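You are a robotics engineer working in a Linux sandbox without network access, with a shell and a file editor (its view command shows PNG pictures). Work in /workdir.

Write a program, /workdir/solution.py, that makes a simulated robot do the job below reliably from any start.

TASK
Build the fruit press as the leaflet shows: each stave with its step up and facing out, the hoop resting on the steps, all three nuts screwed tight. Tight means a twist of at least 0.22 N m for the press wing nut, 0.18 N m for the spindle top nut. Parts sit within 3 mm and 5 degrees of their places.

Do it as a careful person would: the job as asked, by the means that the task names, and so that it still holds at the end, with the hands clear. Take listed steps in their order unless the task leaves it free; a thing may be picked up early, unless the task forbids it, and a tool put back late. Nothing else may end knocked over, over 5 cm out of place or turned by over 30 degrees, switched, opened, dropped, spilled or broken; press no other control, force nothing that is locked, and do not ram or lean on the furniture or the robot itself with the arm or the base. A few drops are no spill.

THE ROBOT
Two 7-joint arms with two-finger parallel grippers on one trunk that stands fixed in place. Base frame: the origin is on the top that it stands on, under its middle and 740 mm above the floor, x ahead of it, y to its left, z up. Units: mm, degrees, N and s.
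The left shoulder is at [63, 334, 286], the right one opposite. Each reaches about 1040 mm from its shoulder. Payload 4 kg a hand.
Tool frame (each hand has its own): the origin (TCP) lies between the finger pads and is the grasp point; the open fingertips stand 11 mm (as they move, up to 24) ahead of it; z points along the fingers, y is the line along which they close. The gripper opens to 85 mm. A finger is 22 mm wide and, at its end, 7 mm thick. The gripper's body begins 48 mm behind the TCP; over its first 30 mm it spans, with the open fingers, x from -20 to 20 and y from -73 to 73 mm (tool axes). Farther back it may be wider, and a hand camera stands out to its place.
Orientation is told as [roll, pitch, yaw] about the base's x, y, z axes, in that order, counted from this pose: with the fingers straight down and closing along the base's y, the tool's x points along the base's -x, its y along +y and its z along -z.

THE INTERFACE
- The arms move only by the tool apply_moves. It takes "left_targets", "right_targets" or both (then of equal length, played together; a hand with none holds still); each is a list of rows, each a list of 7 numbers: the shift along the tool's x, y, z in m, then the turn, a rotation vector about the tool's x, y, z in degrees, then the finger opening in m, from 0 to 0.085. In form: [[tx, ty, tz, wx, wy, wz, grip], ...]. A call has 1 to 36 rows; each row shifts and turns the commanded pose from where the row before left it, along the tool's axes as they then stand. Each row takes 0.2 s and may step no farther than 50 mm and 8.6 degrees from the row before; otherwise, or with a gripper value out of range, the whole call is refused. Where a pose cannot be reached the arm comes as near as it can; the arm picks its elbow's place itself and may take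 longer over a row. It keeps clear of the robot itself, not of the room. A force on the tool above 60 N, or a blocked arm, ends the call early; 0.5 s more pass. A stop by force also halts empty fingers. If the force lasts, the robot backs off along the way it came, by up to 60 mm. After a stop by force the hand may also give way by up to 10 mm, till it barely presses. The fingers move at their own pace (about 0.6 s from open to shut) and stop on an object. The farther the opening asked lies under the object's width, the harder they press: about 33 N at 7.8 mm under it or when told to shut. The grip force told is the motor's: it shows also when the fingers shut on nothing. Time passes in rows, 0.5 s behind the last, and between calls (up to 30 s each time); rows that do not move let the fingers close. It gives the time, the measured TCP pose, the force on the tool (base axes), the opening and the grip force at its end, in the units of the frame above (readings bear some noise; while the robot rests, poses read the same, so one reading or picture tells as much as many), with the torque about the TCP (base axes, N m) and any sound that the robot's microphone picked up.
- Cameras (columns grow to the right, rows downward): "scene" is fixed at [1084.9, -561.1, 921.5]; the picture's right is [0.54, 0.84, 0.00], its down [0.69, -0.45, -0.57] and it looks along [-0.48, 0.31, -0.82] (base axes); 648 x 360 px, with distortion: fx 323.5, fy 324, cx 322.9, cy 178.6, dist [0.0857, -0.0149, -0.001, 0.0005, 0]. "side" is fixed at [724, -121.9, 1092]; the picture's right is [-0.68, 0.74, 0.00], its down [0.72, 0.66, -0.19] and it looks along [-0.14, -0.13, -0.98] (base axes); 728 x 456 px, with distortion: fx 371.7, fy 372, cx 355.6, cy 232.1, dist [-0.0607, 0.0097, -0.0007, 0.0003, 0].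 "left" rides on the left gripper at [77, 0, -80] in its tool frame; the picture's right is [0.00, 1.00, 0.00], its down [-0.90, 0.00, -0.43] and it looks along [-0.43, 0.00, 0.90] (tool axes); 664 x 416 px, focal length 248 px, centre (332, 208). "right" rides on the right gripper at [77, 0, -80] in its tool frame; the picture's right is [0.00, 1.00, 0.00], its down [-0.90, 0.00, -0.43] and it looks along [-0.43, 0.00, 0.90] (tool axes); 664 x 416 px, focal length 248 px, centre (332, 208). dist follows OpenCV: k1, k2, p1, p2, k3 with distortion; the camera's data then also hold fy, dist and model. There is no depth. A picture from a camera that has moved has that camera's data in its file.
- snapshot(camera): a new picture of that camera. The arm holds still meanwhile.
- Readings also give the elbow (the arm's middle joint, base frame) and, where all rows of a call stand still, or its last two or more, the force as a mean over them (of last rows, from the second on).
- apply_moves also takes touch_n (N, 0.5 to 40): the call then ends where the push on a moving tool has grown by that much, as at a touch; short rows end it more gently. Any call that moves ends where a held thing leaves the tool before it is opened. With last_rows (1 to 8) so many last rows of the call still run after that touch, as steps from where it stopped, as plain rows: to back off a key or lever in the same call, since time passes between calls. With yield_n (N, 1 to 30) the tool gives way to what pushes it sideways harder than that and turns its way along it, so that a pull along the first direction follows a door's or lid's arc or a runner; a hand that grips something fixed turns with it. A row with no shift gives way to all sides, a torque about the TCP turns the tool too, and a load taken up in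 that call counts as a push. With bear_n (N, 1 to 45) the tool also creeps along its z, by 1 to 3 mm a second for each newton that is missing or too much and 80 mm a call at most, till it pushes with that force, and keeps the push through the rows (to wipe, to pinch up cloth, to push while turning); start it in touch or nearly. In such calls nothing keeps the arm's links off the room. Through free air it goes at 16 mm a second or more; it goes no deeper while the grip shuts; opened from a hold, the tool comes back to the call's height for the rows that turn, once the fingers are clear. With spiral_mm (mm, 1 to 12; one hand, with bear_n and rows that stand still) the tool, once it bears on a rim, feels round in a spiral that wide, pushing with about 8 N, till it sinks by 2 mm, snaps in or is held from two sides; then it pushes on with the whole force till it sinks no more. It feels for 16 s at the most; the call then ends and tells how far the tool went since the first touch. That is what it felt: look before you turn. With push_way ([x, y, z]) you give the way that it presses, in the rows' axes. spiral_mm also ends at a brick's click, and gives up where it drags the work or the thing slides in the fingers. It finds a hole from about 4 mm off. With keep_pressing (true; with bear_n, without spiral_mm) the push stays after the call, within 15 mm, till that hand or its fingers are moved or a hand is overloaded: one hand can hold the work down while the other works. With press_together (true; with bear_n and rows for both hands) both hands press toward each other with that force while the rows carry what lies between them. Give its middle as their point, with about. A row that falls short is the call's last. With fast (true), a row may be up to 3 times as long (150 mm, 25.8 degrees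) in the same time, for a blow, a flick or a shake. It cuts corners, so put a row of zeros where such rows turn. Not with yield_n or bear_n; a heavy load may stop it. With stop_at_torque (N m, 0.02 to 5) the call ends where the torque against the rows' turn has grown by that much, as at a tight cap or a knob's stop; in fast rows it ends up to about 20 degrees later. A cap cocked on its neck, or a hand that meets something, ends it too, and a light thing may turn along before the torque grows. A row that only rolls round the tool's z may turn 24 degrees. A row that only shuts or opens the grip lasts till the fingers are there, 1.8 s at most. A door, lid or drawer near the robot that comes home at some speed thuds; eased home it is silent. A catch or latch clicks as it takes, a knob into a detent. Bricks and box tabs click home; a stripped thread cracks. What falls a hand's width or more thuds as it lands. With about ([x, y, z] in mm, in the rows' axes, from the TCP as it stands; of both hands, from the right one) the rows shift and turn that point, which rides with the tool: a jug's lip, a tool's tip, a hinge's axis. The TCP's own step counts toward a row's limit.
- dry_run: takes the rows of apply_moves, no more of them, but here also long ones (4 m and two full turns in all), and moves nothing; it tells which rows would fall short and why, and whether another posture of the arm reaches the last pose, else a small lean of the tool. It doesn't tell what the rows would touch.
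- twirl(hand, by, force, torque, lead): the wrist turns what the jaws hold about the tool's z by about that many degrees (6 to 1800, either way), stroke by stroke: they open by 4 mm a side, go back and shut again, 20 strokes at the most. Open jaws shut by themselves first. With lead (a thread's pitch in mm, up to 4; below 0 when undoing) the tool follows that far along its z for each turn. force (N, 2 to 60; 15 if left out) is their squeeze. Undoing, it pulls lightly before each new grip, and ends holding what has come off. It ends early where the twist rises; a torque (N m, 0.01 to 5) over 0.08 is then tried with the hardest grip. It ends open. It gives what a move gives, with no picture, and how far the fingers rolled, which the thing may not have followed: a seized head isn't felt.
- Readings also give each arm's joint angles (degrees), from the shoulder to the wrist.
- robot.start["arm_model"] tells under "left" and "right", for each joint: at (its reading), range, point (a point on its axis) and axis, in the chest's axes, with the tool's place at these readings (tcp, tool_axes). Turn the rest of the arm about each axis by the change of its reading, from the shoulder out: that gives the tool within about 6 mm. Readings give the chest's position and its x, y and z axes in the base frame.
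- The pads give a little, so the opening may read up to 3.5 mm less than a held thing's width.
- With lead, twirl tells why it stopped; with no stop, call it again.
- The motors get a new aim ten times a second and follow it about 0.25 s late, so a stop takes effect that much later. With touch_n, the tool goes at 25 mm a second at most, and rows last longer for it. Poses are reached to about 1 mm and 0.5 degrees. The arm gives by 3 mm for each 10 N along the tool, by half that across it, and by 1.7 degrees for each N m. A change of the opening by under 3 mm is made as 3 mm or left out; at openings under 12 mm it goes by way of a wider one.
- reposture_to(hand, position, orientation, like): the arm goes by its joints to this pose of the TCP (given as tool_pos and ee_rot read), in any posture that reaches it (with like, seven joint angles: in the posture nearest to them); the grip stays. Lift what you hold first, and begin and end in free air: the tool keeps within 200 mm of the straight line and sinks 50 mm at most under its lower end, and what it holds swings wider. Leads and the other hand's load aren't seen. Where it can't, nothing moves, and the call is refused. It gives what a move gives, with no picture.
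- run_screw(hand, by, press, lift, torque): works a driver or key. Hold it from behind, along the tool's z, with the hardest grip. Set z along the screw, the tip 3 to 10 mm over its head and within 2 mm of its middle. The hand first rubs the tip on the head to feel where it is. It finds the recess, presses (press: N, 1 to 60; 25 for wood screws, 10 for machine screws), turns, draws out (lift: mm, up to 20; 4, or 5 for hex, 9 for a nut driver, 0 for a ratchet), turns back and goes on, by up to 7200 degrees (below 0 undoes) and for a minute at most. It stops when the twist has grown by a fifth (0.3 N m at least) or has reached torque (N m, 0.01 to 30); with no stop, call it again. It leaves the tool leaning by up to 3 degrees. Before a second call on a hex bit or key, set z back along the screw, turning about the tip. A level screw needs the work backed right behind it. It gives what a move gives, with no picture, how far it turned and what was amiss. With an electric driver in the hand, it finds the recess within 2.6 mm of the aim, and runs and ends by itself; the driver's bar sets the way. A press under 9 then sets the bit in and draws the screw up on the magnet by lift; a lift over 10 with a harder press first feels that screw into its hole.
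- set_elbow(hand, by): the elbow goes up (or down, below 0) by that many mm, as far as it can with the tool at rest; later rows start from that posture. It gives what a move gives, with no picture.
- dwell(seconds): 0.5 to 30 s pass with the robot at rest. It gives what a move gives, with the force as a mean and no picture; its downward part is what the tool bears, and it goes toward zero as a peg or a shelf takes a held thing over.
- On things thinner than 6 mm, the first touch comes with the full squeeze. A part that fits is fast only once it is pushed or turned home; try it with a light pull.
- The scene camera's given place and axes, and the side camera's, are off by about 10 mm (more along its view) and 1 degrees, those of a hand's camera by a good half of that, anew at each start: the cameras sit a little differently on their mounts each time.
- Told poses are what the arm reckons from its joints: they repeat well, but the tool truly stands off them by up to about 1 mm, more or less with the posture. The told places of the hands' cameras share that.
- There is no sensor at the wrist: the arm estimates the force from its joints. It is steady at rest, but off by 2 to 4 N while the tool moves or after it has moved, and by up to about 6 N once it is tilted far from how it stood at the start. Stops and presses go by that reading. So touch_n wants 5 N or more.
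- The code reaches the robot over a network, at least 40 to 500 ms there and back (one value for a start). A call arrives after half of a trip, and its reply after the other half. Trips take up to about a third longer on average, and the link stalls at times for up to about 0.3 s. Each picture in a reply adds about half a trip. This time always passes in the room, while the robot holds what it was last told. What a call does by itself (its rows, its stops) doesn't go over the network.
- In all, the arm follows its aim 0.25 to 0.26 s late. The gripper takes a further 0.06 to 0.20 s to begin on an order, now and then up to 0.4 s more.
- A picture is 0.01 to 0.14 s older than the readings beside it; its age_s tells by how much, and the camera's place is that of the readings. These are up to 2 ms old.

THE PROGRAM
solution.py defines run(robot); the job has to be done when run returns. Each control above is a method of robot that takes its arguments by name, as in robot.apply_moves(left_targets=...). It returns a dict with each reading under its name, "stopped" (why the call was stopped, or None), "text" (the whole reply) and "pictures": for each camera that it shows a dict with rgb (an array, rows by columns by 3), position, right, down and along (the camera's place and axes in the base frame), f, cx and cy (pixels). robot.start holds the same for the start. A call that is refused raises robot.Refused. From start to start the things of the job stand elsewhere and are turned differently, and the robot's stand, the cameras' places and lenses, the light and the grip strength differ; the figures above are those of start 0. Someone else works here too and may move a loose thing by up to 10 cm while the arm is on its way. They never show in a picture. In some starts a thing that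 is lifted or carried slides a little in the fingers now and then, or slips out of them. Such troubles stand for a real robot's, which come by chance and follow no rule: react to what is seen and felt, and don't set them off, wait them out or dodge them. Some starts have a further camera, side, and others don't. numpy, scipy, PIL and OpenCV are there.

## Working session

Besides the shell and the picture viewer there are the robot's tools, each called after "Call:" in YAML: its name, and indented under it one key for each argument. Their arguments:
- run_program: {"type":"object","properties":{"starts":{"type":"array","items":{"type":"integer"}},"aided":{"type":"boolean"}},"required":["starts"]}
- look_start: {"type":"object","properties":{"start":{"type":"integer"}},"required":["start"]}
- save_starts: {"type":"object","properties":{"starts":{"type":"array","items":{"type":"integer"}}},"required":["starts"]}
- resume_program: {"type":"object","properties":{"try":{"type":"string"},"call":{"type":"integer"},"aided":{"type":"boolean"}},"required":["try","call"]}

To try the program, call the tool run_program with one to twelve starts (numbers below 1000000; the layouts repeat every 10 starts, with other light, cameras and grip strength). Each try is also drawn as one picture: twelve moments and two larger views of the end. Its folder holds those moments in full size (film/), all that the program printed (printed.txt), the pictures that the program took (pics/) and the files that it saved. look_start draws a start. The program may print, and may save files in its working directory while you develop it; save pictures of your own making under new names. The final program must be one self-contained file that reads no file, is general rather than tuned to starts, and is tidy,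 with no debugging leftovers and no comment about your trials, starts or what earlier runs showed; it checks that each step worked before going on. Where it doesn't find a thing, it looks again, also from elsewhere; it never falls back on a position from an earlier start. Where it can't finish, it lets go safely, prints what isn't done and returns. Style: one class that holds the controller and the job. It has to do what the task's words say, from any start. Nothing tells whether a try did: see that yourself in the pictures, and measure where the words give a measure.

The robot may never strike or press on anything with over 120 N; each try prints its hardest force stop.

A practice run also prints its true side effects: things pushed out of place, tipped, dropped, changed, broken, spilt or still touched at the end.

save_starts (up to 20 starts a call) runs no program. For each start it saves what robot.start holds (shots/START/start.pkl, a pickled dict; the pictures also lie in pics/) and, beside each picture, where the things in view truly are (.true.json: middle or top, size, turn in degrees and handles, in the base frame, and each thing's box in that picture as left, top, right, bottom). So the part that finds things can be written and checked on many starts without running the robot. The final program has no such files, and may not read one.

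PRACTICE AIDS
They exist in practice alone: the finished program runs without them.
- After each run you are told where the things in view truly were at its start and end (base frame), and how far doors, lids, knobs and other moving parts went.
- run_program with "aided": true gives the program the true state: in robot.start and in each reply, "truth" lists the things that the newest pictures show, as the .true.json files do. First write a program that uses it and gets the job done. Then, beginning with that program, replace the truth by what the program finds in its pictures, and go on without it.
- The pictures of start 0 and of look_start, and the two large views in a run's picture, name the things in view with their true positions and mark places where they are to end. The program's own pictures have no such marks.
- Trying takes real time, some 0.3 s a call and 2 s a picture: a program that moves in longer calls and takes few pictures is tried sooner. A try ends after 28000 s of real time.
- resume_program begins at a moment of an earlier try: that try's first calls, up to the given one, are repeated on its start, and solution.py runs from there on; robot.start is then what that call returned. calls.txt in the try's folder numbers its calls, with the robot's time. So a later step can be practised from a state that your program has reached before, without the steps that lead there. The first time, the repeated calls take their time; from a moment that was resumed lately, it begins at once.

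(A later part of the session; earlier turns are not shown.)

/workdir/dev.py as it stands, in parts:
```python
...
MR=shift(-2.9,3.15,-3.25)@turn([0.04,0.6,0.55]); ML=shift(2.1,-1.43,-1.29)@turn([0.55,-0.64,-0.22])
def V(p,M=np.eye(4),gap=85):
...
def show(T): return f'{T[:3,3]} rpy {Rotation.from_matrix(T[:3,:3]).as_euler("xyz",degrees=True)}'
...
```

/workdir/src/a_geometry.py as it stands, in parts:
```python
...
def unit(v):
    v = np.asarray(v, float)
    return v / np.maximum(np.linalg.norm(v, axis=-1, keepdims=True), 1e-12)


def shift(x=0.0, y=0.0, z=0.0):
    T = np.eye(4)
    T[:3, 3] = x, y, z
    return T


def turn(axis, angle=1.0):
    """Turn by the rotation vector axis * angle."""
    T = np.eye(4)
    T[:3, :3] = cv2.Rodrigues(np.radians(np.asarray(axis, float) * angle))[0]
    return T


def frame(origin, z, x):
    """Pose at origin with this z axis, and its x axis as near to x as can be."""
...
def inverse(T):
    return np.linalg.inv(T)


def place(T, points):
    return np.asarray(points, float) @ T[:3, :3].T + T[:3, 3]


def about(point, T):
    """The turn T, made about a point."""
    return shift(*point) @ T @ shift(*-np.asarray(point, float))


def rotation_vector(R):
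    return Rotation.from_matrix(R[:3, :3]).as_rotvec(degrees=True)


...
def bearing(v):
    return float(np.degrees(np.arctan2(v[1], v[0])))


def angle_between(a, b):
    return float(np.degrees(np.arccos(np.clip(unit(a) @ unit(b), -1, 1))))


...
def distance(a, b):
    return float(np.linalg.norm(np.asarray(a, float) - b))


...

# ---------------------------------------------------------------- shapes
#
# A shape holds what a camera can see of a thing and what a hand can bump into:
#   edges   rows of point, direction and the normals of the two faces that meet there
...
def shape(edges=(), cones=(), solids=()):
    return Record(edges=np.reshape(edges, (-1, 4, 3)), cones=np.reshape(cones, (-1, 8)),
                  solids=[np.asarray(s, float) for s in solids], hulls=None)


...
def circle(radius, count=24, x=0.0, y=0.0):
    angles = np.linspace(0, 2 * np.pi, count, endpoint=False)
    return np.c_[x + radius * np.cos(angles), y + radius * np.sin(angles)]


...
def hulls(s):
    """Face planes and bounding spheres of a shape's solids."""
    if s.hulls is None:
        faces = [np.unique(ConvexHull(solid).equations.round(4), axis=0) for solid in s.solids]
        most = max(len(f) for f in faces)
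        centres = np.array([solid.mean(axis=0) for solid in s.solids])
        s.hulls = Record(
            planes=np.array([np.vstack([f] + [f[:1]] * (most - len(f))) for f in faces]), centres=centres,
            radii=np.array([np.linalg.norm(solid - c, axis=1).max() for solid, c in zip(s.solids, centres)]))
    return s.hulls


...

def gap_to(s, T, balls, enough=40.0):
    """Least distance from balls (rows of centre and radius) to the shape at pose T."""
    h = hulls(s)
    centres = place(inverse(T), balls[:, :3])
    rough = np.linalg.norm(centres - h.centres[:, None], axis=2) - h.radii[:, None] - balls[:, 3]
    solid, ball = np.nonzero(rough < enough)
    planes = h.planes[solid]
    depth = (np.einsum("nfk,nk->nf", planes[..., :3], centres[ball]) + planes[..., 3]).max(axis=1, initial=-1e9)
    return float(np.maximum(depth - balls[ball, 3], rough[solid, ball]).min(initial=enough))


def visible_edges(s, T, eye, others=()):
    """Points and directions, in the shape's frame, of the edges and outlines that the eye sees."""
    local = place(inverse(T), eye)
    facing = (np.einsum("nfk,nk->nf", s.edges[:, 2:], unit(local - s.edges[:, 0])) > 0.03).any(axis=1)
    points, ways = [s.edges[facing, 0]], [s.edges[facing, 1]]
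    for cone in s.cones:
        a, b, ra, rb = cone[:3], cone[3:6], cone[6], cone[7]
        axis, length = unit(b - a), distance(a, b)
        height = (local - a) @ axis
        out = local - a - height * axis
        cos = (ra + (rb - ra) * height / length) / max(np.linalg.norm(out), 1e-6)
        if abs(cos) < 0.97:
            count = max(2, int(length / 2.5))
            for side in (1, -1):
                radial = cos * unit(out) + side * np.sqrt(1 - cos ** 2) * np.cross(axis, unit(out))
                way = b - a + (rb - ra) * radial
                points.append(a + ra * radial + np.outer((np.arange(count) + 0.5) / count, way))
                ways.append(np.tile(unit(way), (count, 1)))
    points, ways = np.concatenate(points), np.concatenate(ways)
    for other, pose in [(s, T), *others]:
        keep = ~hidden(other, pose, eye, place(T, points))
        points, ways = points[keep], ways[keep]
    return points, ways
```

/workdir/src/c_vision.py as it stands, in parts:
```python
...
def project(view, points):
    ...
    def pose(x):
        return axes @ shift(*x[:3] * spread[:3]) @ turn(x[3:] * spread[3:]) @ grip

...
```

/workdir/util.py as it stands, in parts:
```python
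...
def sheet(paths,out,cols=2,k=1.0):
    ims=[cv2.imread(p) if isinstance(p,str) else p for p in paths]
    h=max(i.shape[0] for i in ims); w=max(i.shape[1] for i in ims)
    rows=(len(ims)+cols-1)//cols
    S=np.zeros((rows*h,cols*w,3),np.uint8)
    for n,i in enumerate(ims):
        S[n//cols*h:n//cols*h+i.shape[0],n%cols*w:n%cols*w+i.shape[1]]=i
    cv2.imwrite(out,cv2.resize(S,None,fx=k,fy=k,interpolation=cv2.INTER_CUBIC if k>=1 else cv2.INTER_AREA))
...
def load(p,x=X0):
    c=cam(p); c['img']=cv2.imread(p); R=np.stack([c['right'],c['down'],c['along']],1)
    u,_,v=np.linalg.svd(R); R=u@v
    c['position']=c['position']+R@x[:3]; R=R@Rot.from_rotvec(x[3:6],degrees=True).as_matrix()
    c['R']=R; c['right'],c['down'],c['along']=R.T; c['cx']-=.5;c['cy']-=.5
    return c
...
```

View /workdir/v/a.png

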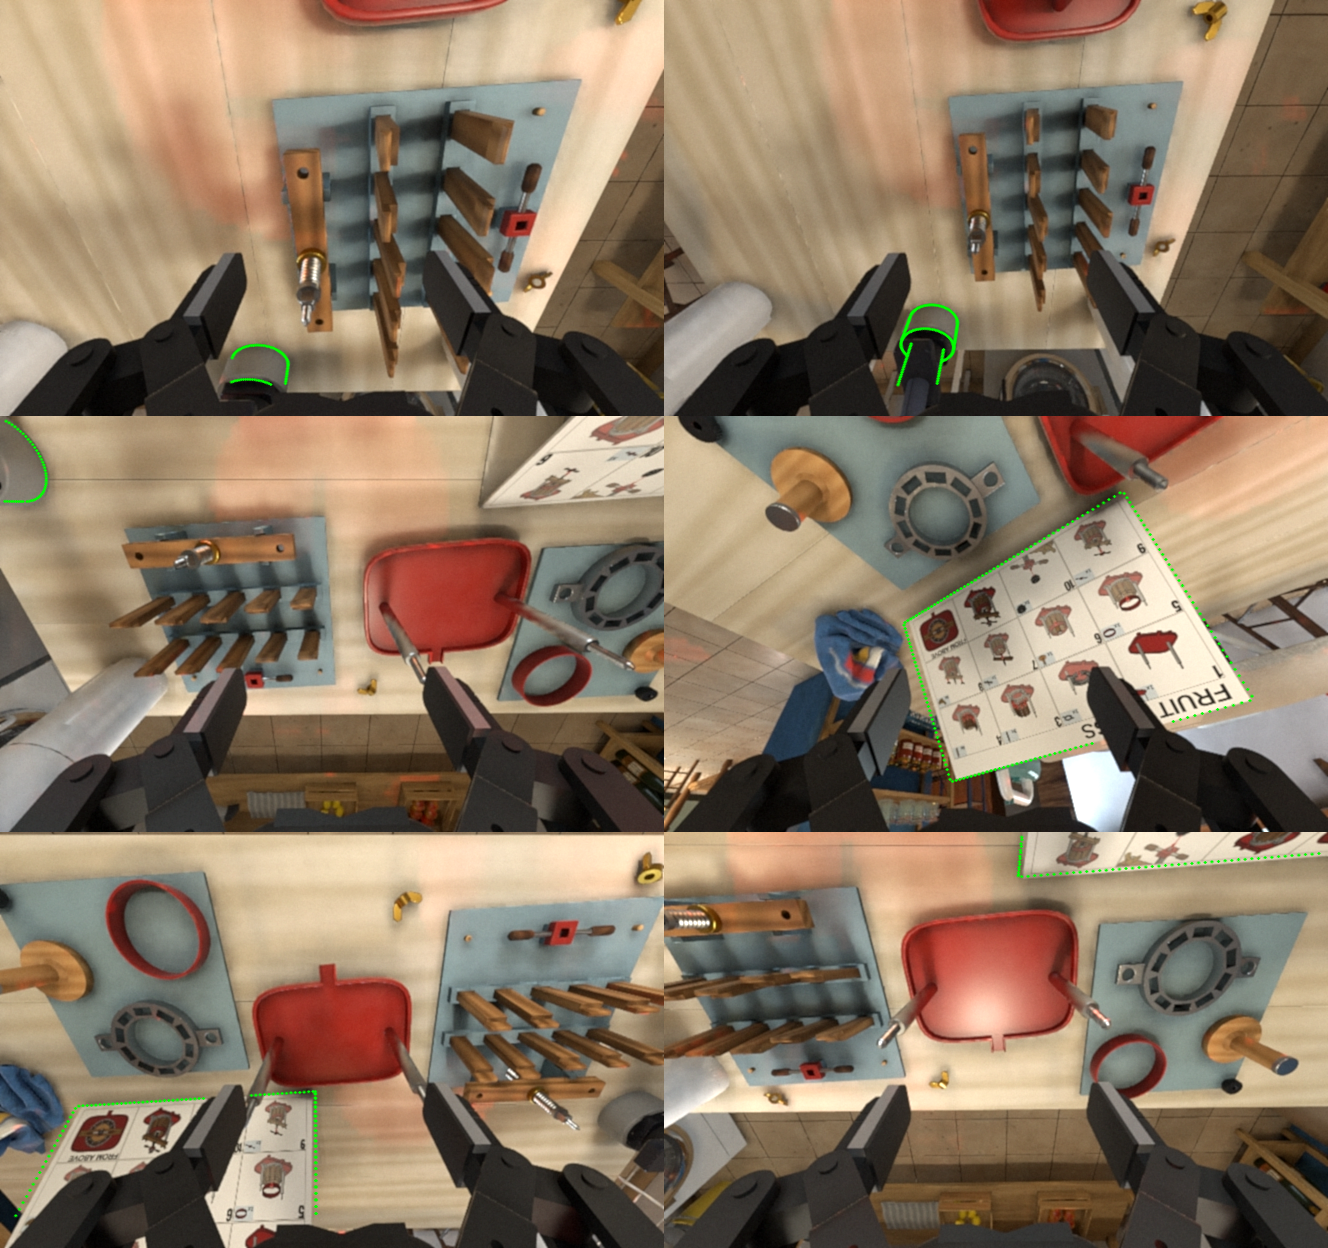

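```bash
cd /workdir && python - <<'E'
import re
s=open('src/a_geometry.py').read()
old=s[s.index('def gap_to('):s.index('def visible_edges(')]
new='''def gaps_to(s, T, balls, enough):
    """For each set of balls (rows of centre and radius), its distance to the shape at pose T."""
    h = hulls(s)
    result = np.full(len(balls), float(enough))
    centres = place(inverse(T), balls[..., :3])
    outside = np.maximum(h.low - centres, centres - h.high).max(axis=-1)
    which, ball = np.nonzero(outside - balls[..., 3] < enough)
    centres, radii = centres[which, ball], balls[which, ball, 3]
    for planes, low, high in zip(h.planes, h.lows, h.highs):
        rough = np.linalg.norm(np.maximum(np.maximum(low - centres, centres - high), 0), axis=1)
        near = rough - radii < enough
        if near.any():
            depth = (centres[near] @ planes[:, :3].T + planes[:, 3]).max(axis=1)
            np.minimum.at(result, which[near], np.where(depth > 0, np.maximum(depth, rough[near]), depth) - radii[near])
    return result


'''
s=s.replace(old,new)
s=s.replace('''        s.hulls = Record(
            planes=np.array([np.vstack([f] + [f[:1]] * (most - len(f))) for f in faces]), centres=centres,
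''','''        lows, highs = (np.array([end(solid, axis=0) for solid in s.solids]) for end in (np.min, np.max))
        s.hulls = Record(
            planes=np.array([np.vstack([f] + [f[:1]] * (most - len(f))) for f in faces]), centres=centres,
            lows=lows, highs=highs, low=lows.min(axis=0), high=highs.max(axis=0),
''')
s=s.replace('"""Face planes and bounding spheres of a shape\'s solids."""','"""Face planes, bounding boxes and bounding spheres of a shape\'s solids."""')
s=s.replace('''def place(T, points):
    return np.asarray(points, float) @ T[:3, :3].T + T[:3, 3]
''','''def place(T, points):
    return np.asarray(points, float) @ T[:3, :3].T + T[:3, 3]


def place_balls(poses, balls):
    """The balls (rows of centre and radius) as they lie at each of these poses."""
    centres = balls[:, :3] @ poses[:, :3, :3].transpose(0, 2, 1) + poses[:, None, :3, 3]
    return np.dstack([centres, np.broadcast_to(balls[:, 3], centres.shape[:2])])
''')
s=s.replace('''

# ---------------------------------------------------------------- shapes''','''

def blend(A, B, stride=40.0, swing=8.0, long_way=False):
    """Poses after A up to B: z leans over the short way, while the pose rolls about it."""
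    lean = unit(np.cross(A[:3, 2], B[:3, 2])) * angle_between(A[:3, 2], B[:3, 2])
    roll = bearing((turn(lean) @ A)[:3, :3].T @ B[:3, 0])
    if long_way:
        roll -= np.copysign(360, roll)
    count = int(max(distance(A[:3, 3], B[:3, 3]) / stride, np.hypot(np.linalg.norm(lean), roll) / swing)) + 1
    shares = np.arange(1, count + 1)[:, None] / count
    leans, rolls = (Rotation.from_rotvec(shares * v, degrees=True).as_matrix() for v in (lean, roll * Z))
    poses = np.tile(np.eye(4), (count, 1, 1))
    poses[:, :3, :3] = leans @ A[:3, :3] @ rolls
    poses[:, :3, 3] = A[:3, 3] + shares * (B[:3, 3] - A[:3, 3])
    return poses


def through(start, poses, **steps):
    """The way from start through these poses, in small steps."""
    return np.concatenate([blend(A, B, **steps) for A, B in zip([start, *poses], poses)])


def apart(A, B):
    """Distance and angle between two poses."""
    return distance(A[:3, 3], B[:3, 3]), float(np.linalg.norm(rotation_vector(inverse(A) @ B)))


# ---------------------------------------------------------------- shapes''')
open('src/a_geometry.py','w').write(s)
E
cat > src/d_arm.py <<'E'


# ---------------------------------------------------------------- arms and hands

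HANDS = ("right", "left")
DOWN = np.diag([-1.0, 1.0, -1.0, 1.0])
CAMERA = frame([77, 0, -80], [-0.43, 0, 0.90], Y)
WIDE = 85.0
NEAREST, FARTHEST = 258.0, 722.0


def make_arm(start, hand):
    """The arm's joint points, joint axes and tool pose with all joints at zero."""
    model = start["arm_model"][hand]
    chest = frame(start["chest position"], start["chest axes"][2], start["chest axes"][0])
    arm = Record(points=place(chest, model["point"]), axes=unit(model["axis"]) @ chest[:3, :3].T,
                 tool=chest @ frame(model["tcp"], model["tool_axes"][2], model["tool_axes"][0]))
    tools, points, axes = arm_chain(arm, -np.array([model["at"]]))
    return Record(points=points[0], axes=axes[0], tool=tools[0], limits=np.array(model["range"]),
                  wrist=place(inverse(tools[0]), points[0, 5]))


def arm_chain(arm, postures):
    """Tool poses, joint points and joint axes for rows of joint angles."""
    angles = np.radians(postures)[..., None, None]
    cross = np.cross(np.eye(3), arm.axes[:, None])
    links = np.tile(np.eye(4), (len(postures), 7, 1, 1))
    links[..., :3, :3] += np.sin(angles) * cross + (1 - np.cos(angles)) * (cross @ cross)
    links[..., :3, 3] = arm.points - np.einsum("njab,jb->nja", links[..., :3, :3], arm.points)
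    for j in range(1, 7):
        links[:, j] = links[:, j - 1] @ links[:, j]
    points, axes = (np.einsum("njab,jb->nja", links[..., :3, :3], v) for v in (arm.points, arm.axes))
    return links[:, 6] @ arm.tool, points + links[..., :3, 3], axes


def follow(arm, postures, goals, rounds=2):
    """Postures that reach the goals with the least joint motion, as the robot chooses them."""
    for _ in range(rounds):
        tools, points, axes = arm_chain(arm, postures)
        left = goals[:, :3, :3] @ tools[:, :3, :3].transpose(0, 2, 1)
        error = np.c_[(goals - tools)[:, :3, 3] / 1000, (left - left.transpose(0, 2, 1))[:, [2, 0, 1], [1, 2, 0]] / 2]
        slopes = np.dstack([np.cross(axes, tools[:, None, :3, 3] - points) / 1000, axes])
        normal = slopes.transpose(0, 2, 1) @ slopes + 1e-5 * np.eye(6)
        postures = postures + np.degrees(slopes @ np.linalg.solve(normal, error[..., None]))[..., 0]
    return postures


def track(arm, posture, way):
    postures = []
    for goal in way:
        posture = follow(arm, posture[None], goal[None])[0]
        postures.append(posture)
    return np.array(postures)


def stretch(arm, tools):
    """From the shoulder to the wrist, for each tool pose."""
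    return tools[:, :3, :3] @ arm.wrist + tools[:, :3, 3] - arm.points[1]


def elbow_up(arm, tools):
    """The postures that reach these tool poses with the elbow at its highest."""
    def zyz(R):
        return np.degrees(np.c_[np.arctan2(R[:, 1, 2], R[:, 0, 2]), np.arccos(np.clip(R[:, 2, 2], -1, 1)),
                                np.arctan2(R[:, 2, 1], -R[:, 2, 0])])

    upper, fore = distance(arm.points[3], arm.points[1]), distance(arm.points[5], arm.points[3])
    out = stretch(arm, tools)
    span = np.clip(np.linalg.norm(out, axis=1), upper - fore + 1, upper + fore - 1)
    lift = np.degrees(np.arccos((upper ** 2 + span ** 2 - fore ** 2) / (2 * upper * span)))
    bend = np.degrees(np.arccos((span ** 2 - upper ** 2 - fore ** 2) / (2 * upper * fore)))
    lean = np.degrees(np.arctan2(np.hypot(out[:, 0], out[:, 1]), out[:, 2])) - lift
    slew = np.degrees(np.arctan2(out[:, 1], out[:, 0]))
    forearm = Rotation.from_euler("ZY", np.c_[slew, lean + bend], degrees=True).as_matrix()
    wrist = zyz(forearm.transpose(0, 2, 1) @ tools[:, :3, :3] @ arm.tool[:3, :3].T)
    senses = np.sign(arm.axes.sum(axis=1))
    return follow(arm, np.c_[slew, lean, 0 * slew, bend, wrist] * senses, tools)


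def leeway(arm, postures):
    """Degrees that each posture keeps from the joints' ends, a straight wrist and a straight elbow."""
    ends = np.minimum(postures - arm.limits[:, 0], arm.limits[:, 1] - postures)
    return np.min([(ends * (1, 1, 1, 2, 1, 1.5, 1)).min(axis=1), postures[:, 5] - 12, postures[:, 3] - 10], axis=0)


def within_reach(arm, tools, nearest, farthest):
    """The poses, slid level toward or away from the shoulder till the arm reaches them."""
    out = stretch(arm, tools)
    flat = np.hypot(out[:, 0], out[:, 1])
    least, most = (np.sqrt(np.maximum(r ** 2 - out[:, 2] ** 2, 170 ** 2)) for r in (nearest, farthest))
    tools = tools.copy()
    tools[:, :2, 3] += out[:, :2] * (np.clip(flat, least, most) / flat - 1)[:, None]
    return tools


def arm_balls(arm, postures):
    """Balls along the upper arm and the forearm, for each posture."""
    points = arm_chain(arm, postures)[1]
    shares = np.linspace(0.2, 1, 9)[:, None]
    centres = np.hstack([points[:, [a]] + shares * (points[:, [b]] - points[:, [a]]) for a, b in ((1, 3), (3, 5))])
    return np.dstack([centres, np.full(centres.shape[:2], 52.0)])


def fingertip(gap):
    """How far the fingertips stand ahead of the TCP; they swing forward as they shut."""
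    return np.sqrt(57.5 ** 2 - (gap / 2 - 5.7) ** 2) - 33


def hand_balls(gap):
    """Balls that fill the gripper, its camera and the wrist, in the tool's frame."""
    def fill(radius, xs, a, b, count):
        return [(x, y, z, radius) for x in xs for y, z in np.linspace(a, b, count)]

    y, tip = gap / 2, fingertip(gap)
    finger = np.array(
        fill(0.5, (-10.5, 0, 10.5), (y + 0.5, tip - 0.5), (y + 6, tip - 0.5), 2)
        + fill(3.25, (-7.75, 0, 7.75), (y + 3.25, tip - 3.25), (y + 3.25, tip - 35), 7)
        + fill(3.5, (-7.5, 0, 7.5), (y + 7, tip - 9), (y + 10, tip - 35), 5)
        + fill(7, (-7, 7), (y + 12, tip - 40), (y + 25, tip - 51), 3)
        + fill(7, (-5, 5), (y + 25, tip - 51), (55 + gap / 12, -63 - gap / 3.5), 5)
        + fill(6.5, (-13, 0, 13), (y + 7.6, tip - 44.5), (13, -77), 6)
        + fill(10, (-10, 10), (8, -68), (45, -72), 4)
        + fill(22, (-9, 9), (0, -100), (20, -100), 2))
    body = (fill(43, (0,), (0, -128), (0, -310), 7) + fill(43, (45,), (0, -148), (0, -165), 2)
            + fill(26, (50, 83), (0, -104), (0, -104), 1) + fill(20, (-37,), (0, -98), (0, -118), 2))
    return np.vstack([finger, finger * (1, -1, 1, 1), body])


def outline_balls(s, spacing=7.0):
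    """Small balls over a shape's corners, edges and rods."""
    rods = [np.linspace(cone[[0, 1, 2, 6]], cone[[3, 4, 5, 7]], 8)[1:-1] for cone in s.cones if cone[6] < 14]
    points = np.concatenate([*s.solids, s.edges[:, 0]])
    points = points[np.unique(np.round(points / spacing), axis=0, return_index=True)[1]]
    return np.vstack([np.c_[points, np.full(len(points), 1.0)], *rods])


def mask_fingers(view, gap):
    """Mark the pixels of a hand camera's view that its own gripper covers."""
    balls = hand_balls(gap)
    local = place(inverse(view.told @ inverse(CAMERA)) @ np.eye(4), np.zeros(3)) * 0 + balls[:, :3]
    centres = place(view.told @ inverse(CAMERA), local)
    depths = place(inverse(view.pose), centres)[:, 2]
    for pixel, depth, ball in zip(project(view, centres), depths, balls):
        if ball[3] < 15 and depth > 15:
            cv2.circle(view.free, np.int32(np.round(pixel)), int(view.focal[0] * (ball[3] + 1.8) / depth + 1), 0, -1)
E
python - <<'E'
s=open('/workdir/src/d_arm.py').read()
s=s.replace('''    local = place(inverse(view.told @ inverse(CAMERA)) @ np.eye(4), np.zeros(3)) * 0 + balls[:, :3]
    centres = place(view.told @ inverse(CAMERA), local)
''','''    centres = place(view.told @ inverse(CAMERA), balls[:, :3])
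''')
open('/workdir/src/d_arm.py','w').write(s)
E
cat > t7.py <<'E'
from dev import *
st=pickle.load(open('shots/0/start.pkl','rb'))
for h in HANDS:
    a=make_arm(st,h); q=np.array([st[h+'_joint angles']]); T=arm_chain(a,q)[0]; print(show(T[0]@DOWN),a.wrist)
    Ts=np.array([shift(500,-200*(1 if h=='right' else -1),200)@turn(Z,y)@turn(X,10)@DOWN for y in range(0,360,60)])
    q=elbow_up(a,Ts); print(q.round(),leeway(a,q)); print([np.round(apart(A,B),3) for A,B in zip(Ts,arm_chain(a,q)[0])])
t=time.time(); track(a,q[0],blend(Ts[0],Ts[3])); print(time.time()-t)
print(len(hand_balls(30)))
ims=[]
for p,M,g in [('003_start0/r9',MR,85),('004_start0/g30',MR,30.5),('004_start0/s1',MR,12),('004_start0/l0',ML,85)]:
    v=V(f'runs/{p}.png',M,g); im=np.clip(v.rgb[:,:,::-1]*2.,0,255).astype('u1')
    c,_=cv2.findContours(255-v.free*255,cv2.RETR_LIST,cv2.CHAIN_APPROX_NONE); cv2.drawContours(im,c,-1,(0,255,0),1); ims.append(im)
sheet(ims,'v/a.png',2)
E
python t7.py
```

```text
[ 465.15 -600.51  299.5 ] rpy [ 0.03  0.06 -0.03] [  -0.05    0.17 -309.5 ]
[[  10.   25.    0.   96.  -12.   58.  177.]
 [  12.   31.    0.   86.   -7.   71. -129.]
 [  18.   33.    0.   83.    2.   74.  -78.]
 [  23.   29.    0.   90.   10.   66.  -27.]
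 [  22.   22.    0.  101.   10.   51.   33.]
 [  15.   20.    0.  104.   -4.   46.  108.]] [-1.54 45.99 62.32 53.54 39.34 34.43]
[array([0., 0.]), array([0., 0.]), array([0., 0.]), array([0., 0.]), array([0., 0.]), array([0., 0.])]
[460.48  -4.12 372.87] rpy [-0.03 -0.13  0.09] [   0.02   -0.15 -309.5 ]
[[  23.   29.    0.   90.   10.   66.  153.]
 [  18.   33.    0.   83.    2.   74.  102.]
 [  12.   31.    0.   86.   -7.   71.   51.]
 [  10.   25.    0.   96.  -12.   58.   -3.]
 [  15.   20.    0.  104.   -4.   46.  -72.]
 [  22.   22.    0.  101.   10.   51. -147.]] [22.01 62.32 58.82 45.7  34.43 27.6 ]
[array([0., 0.]), array([0., 0.]), array([0., 0.]), array([0., 0.]), array([0., 0.]), array([0., 0.])]
0.0064237117767333984
189
```

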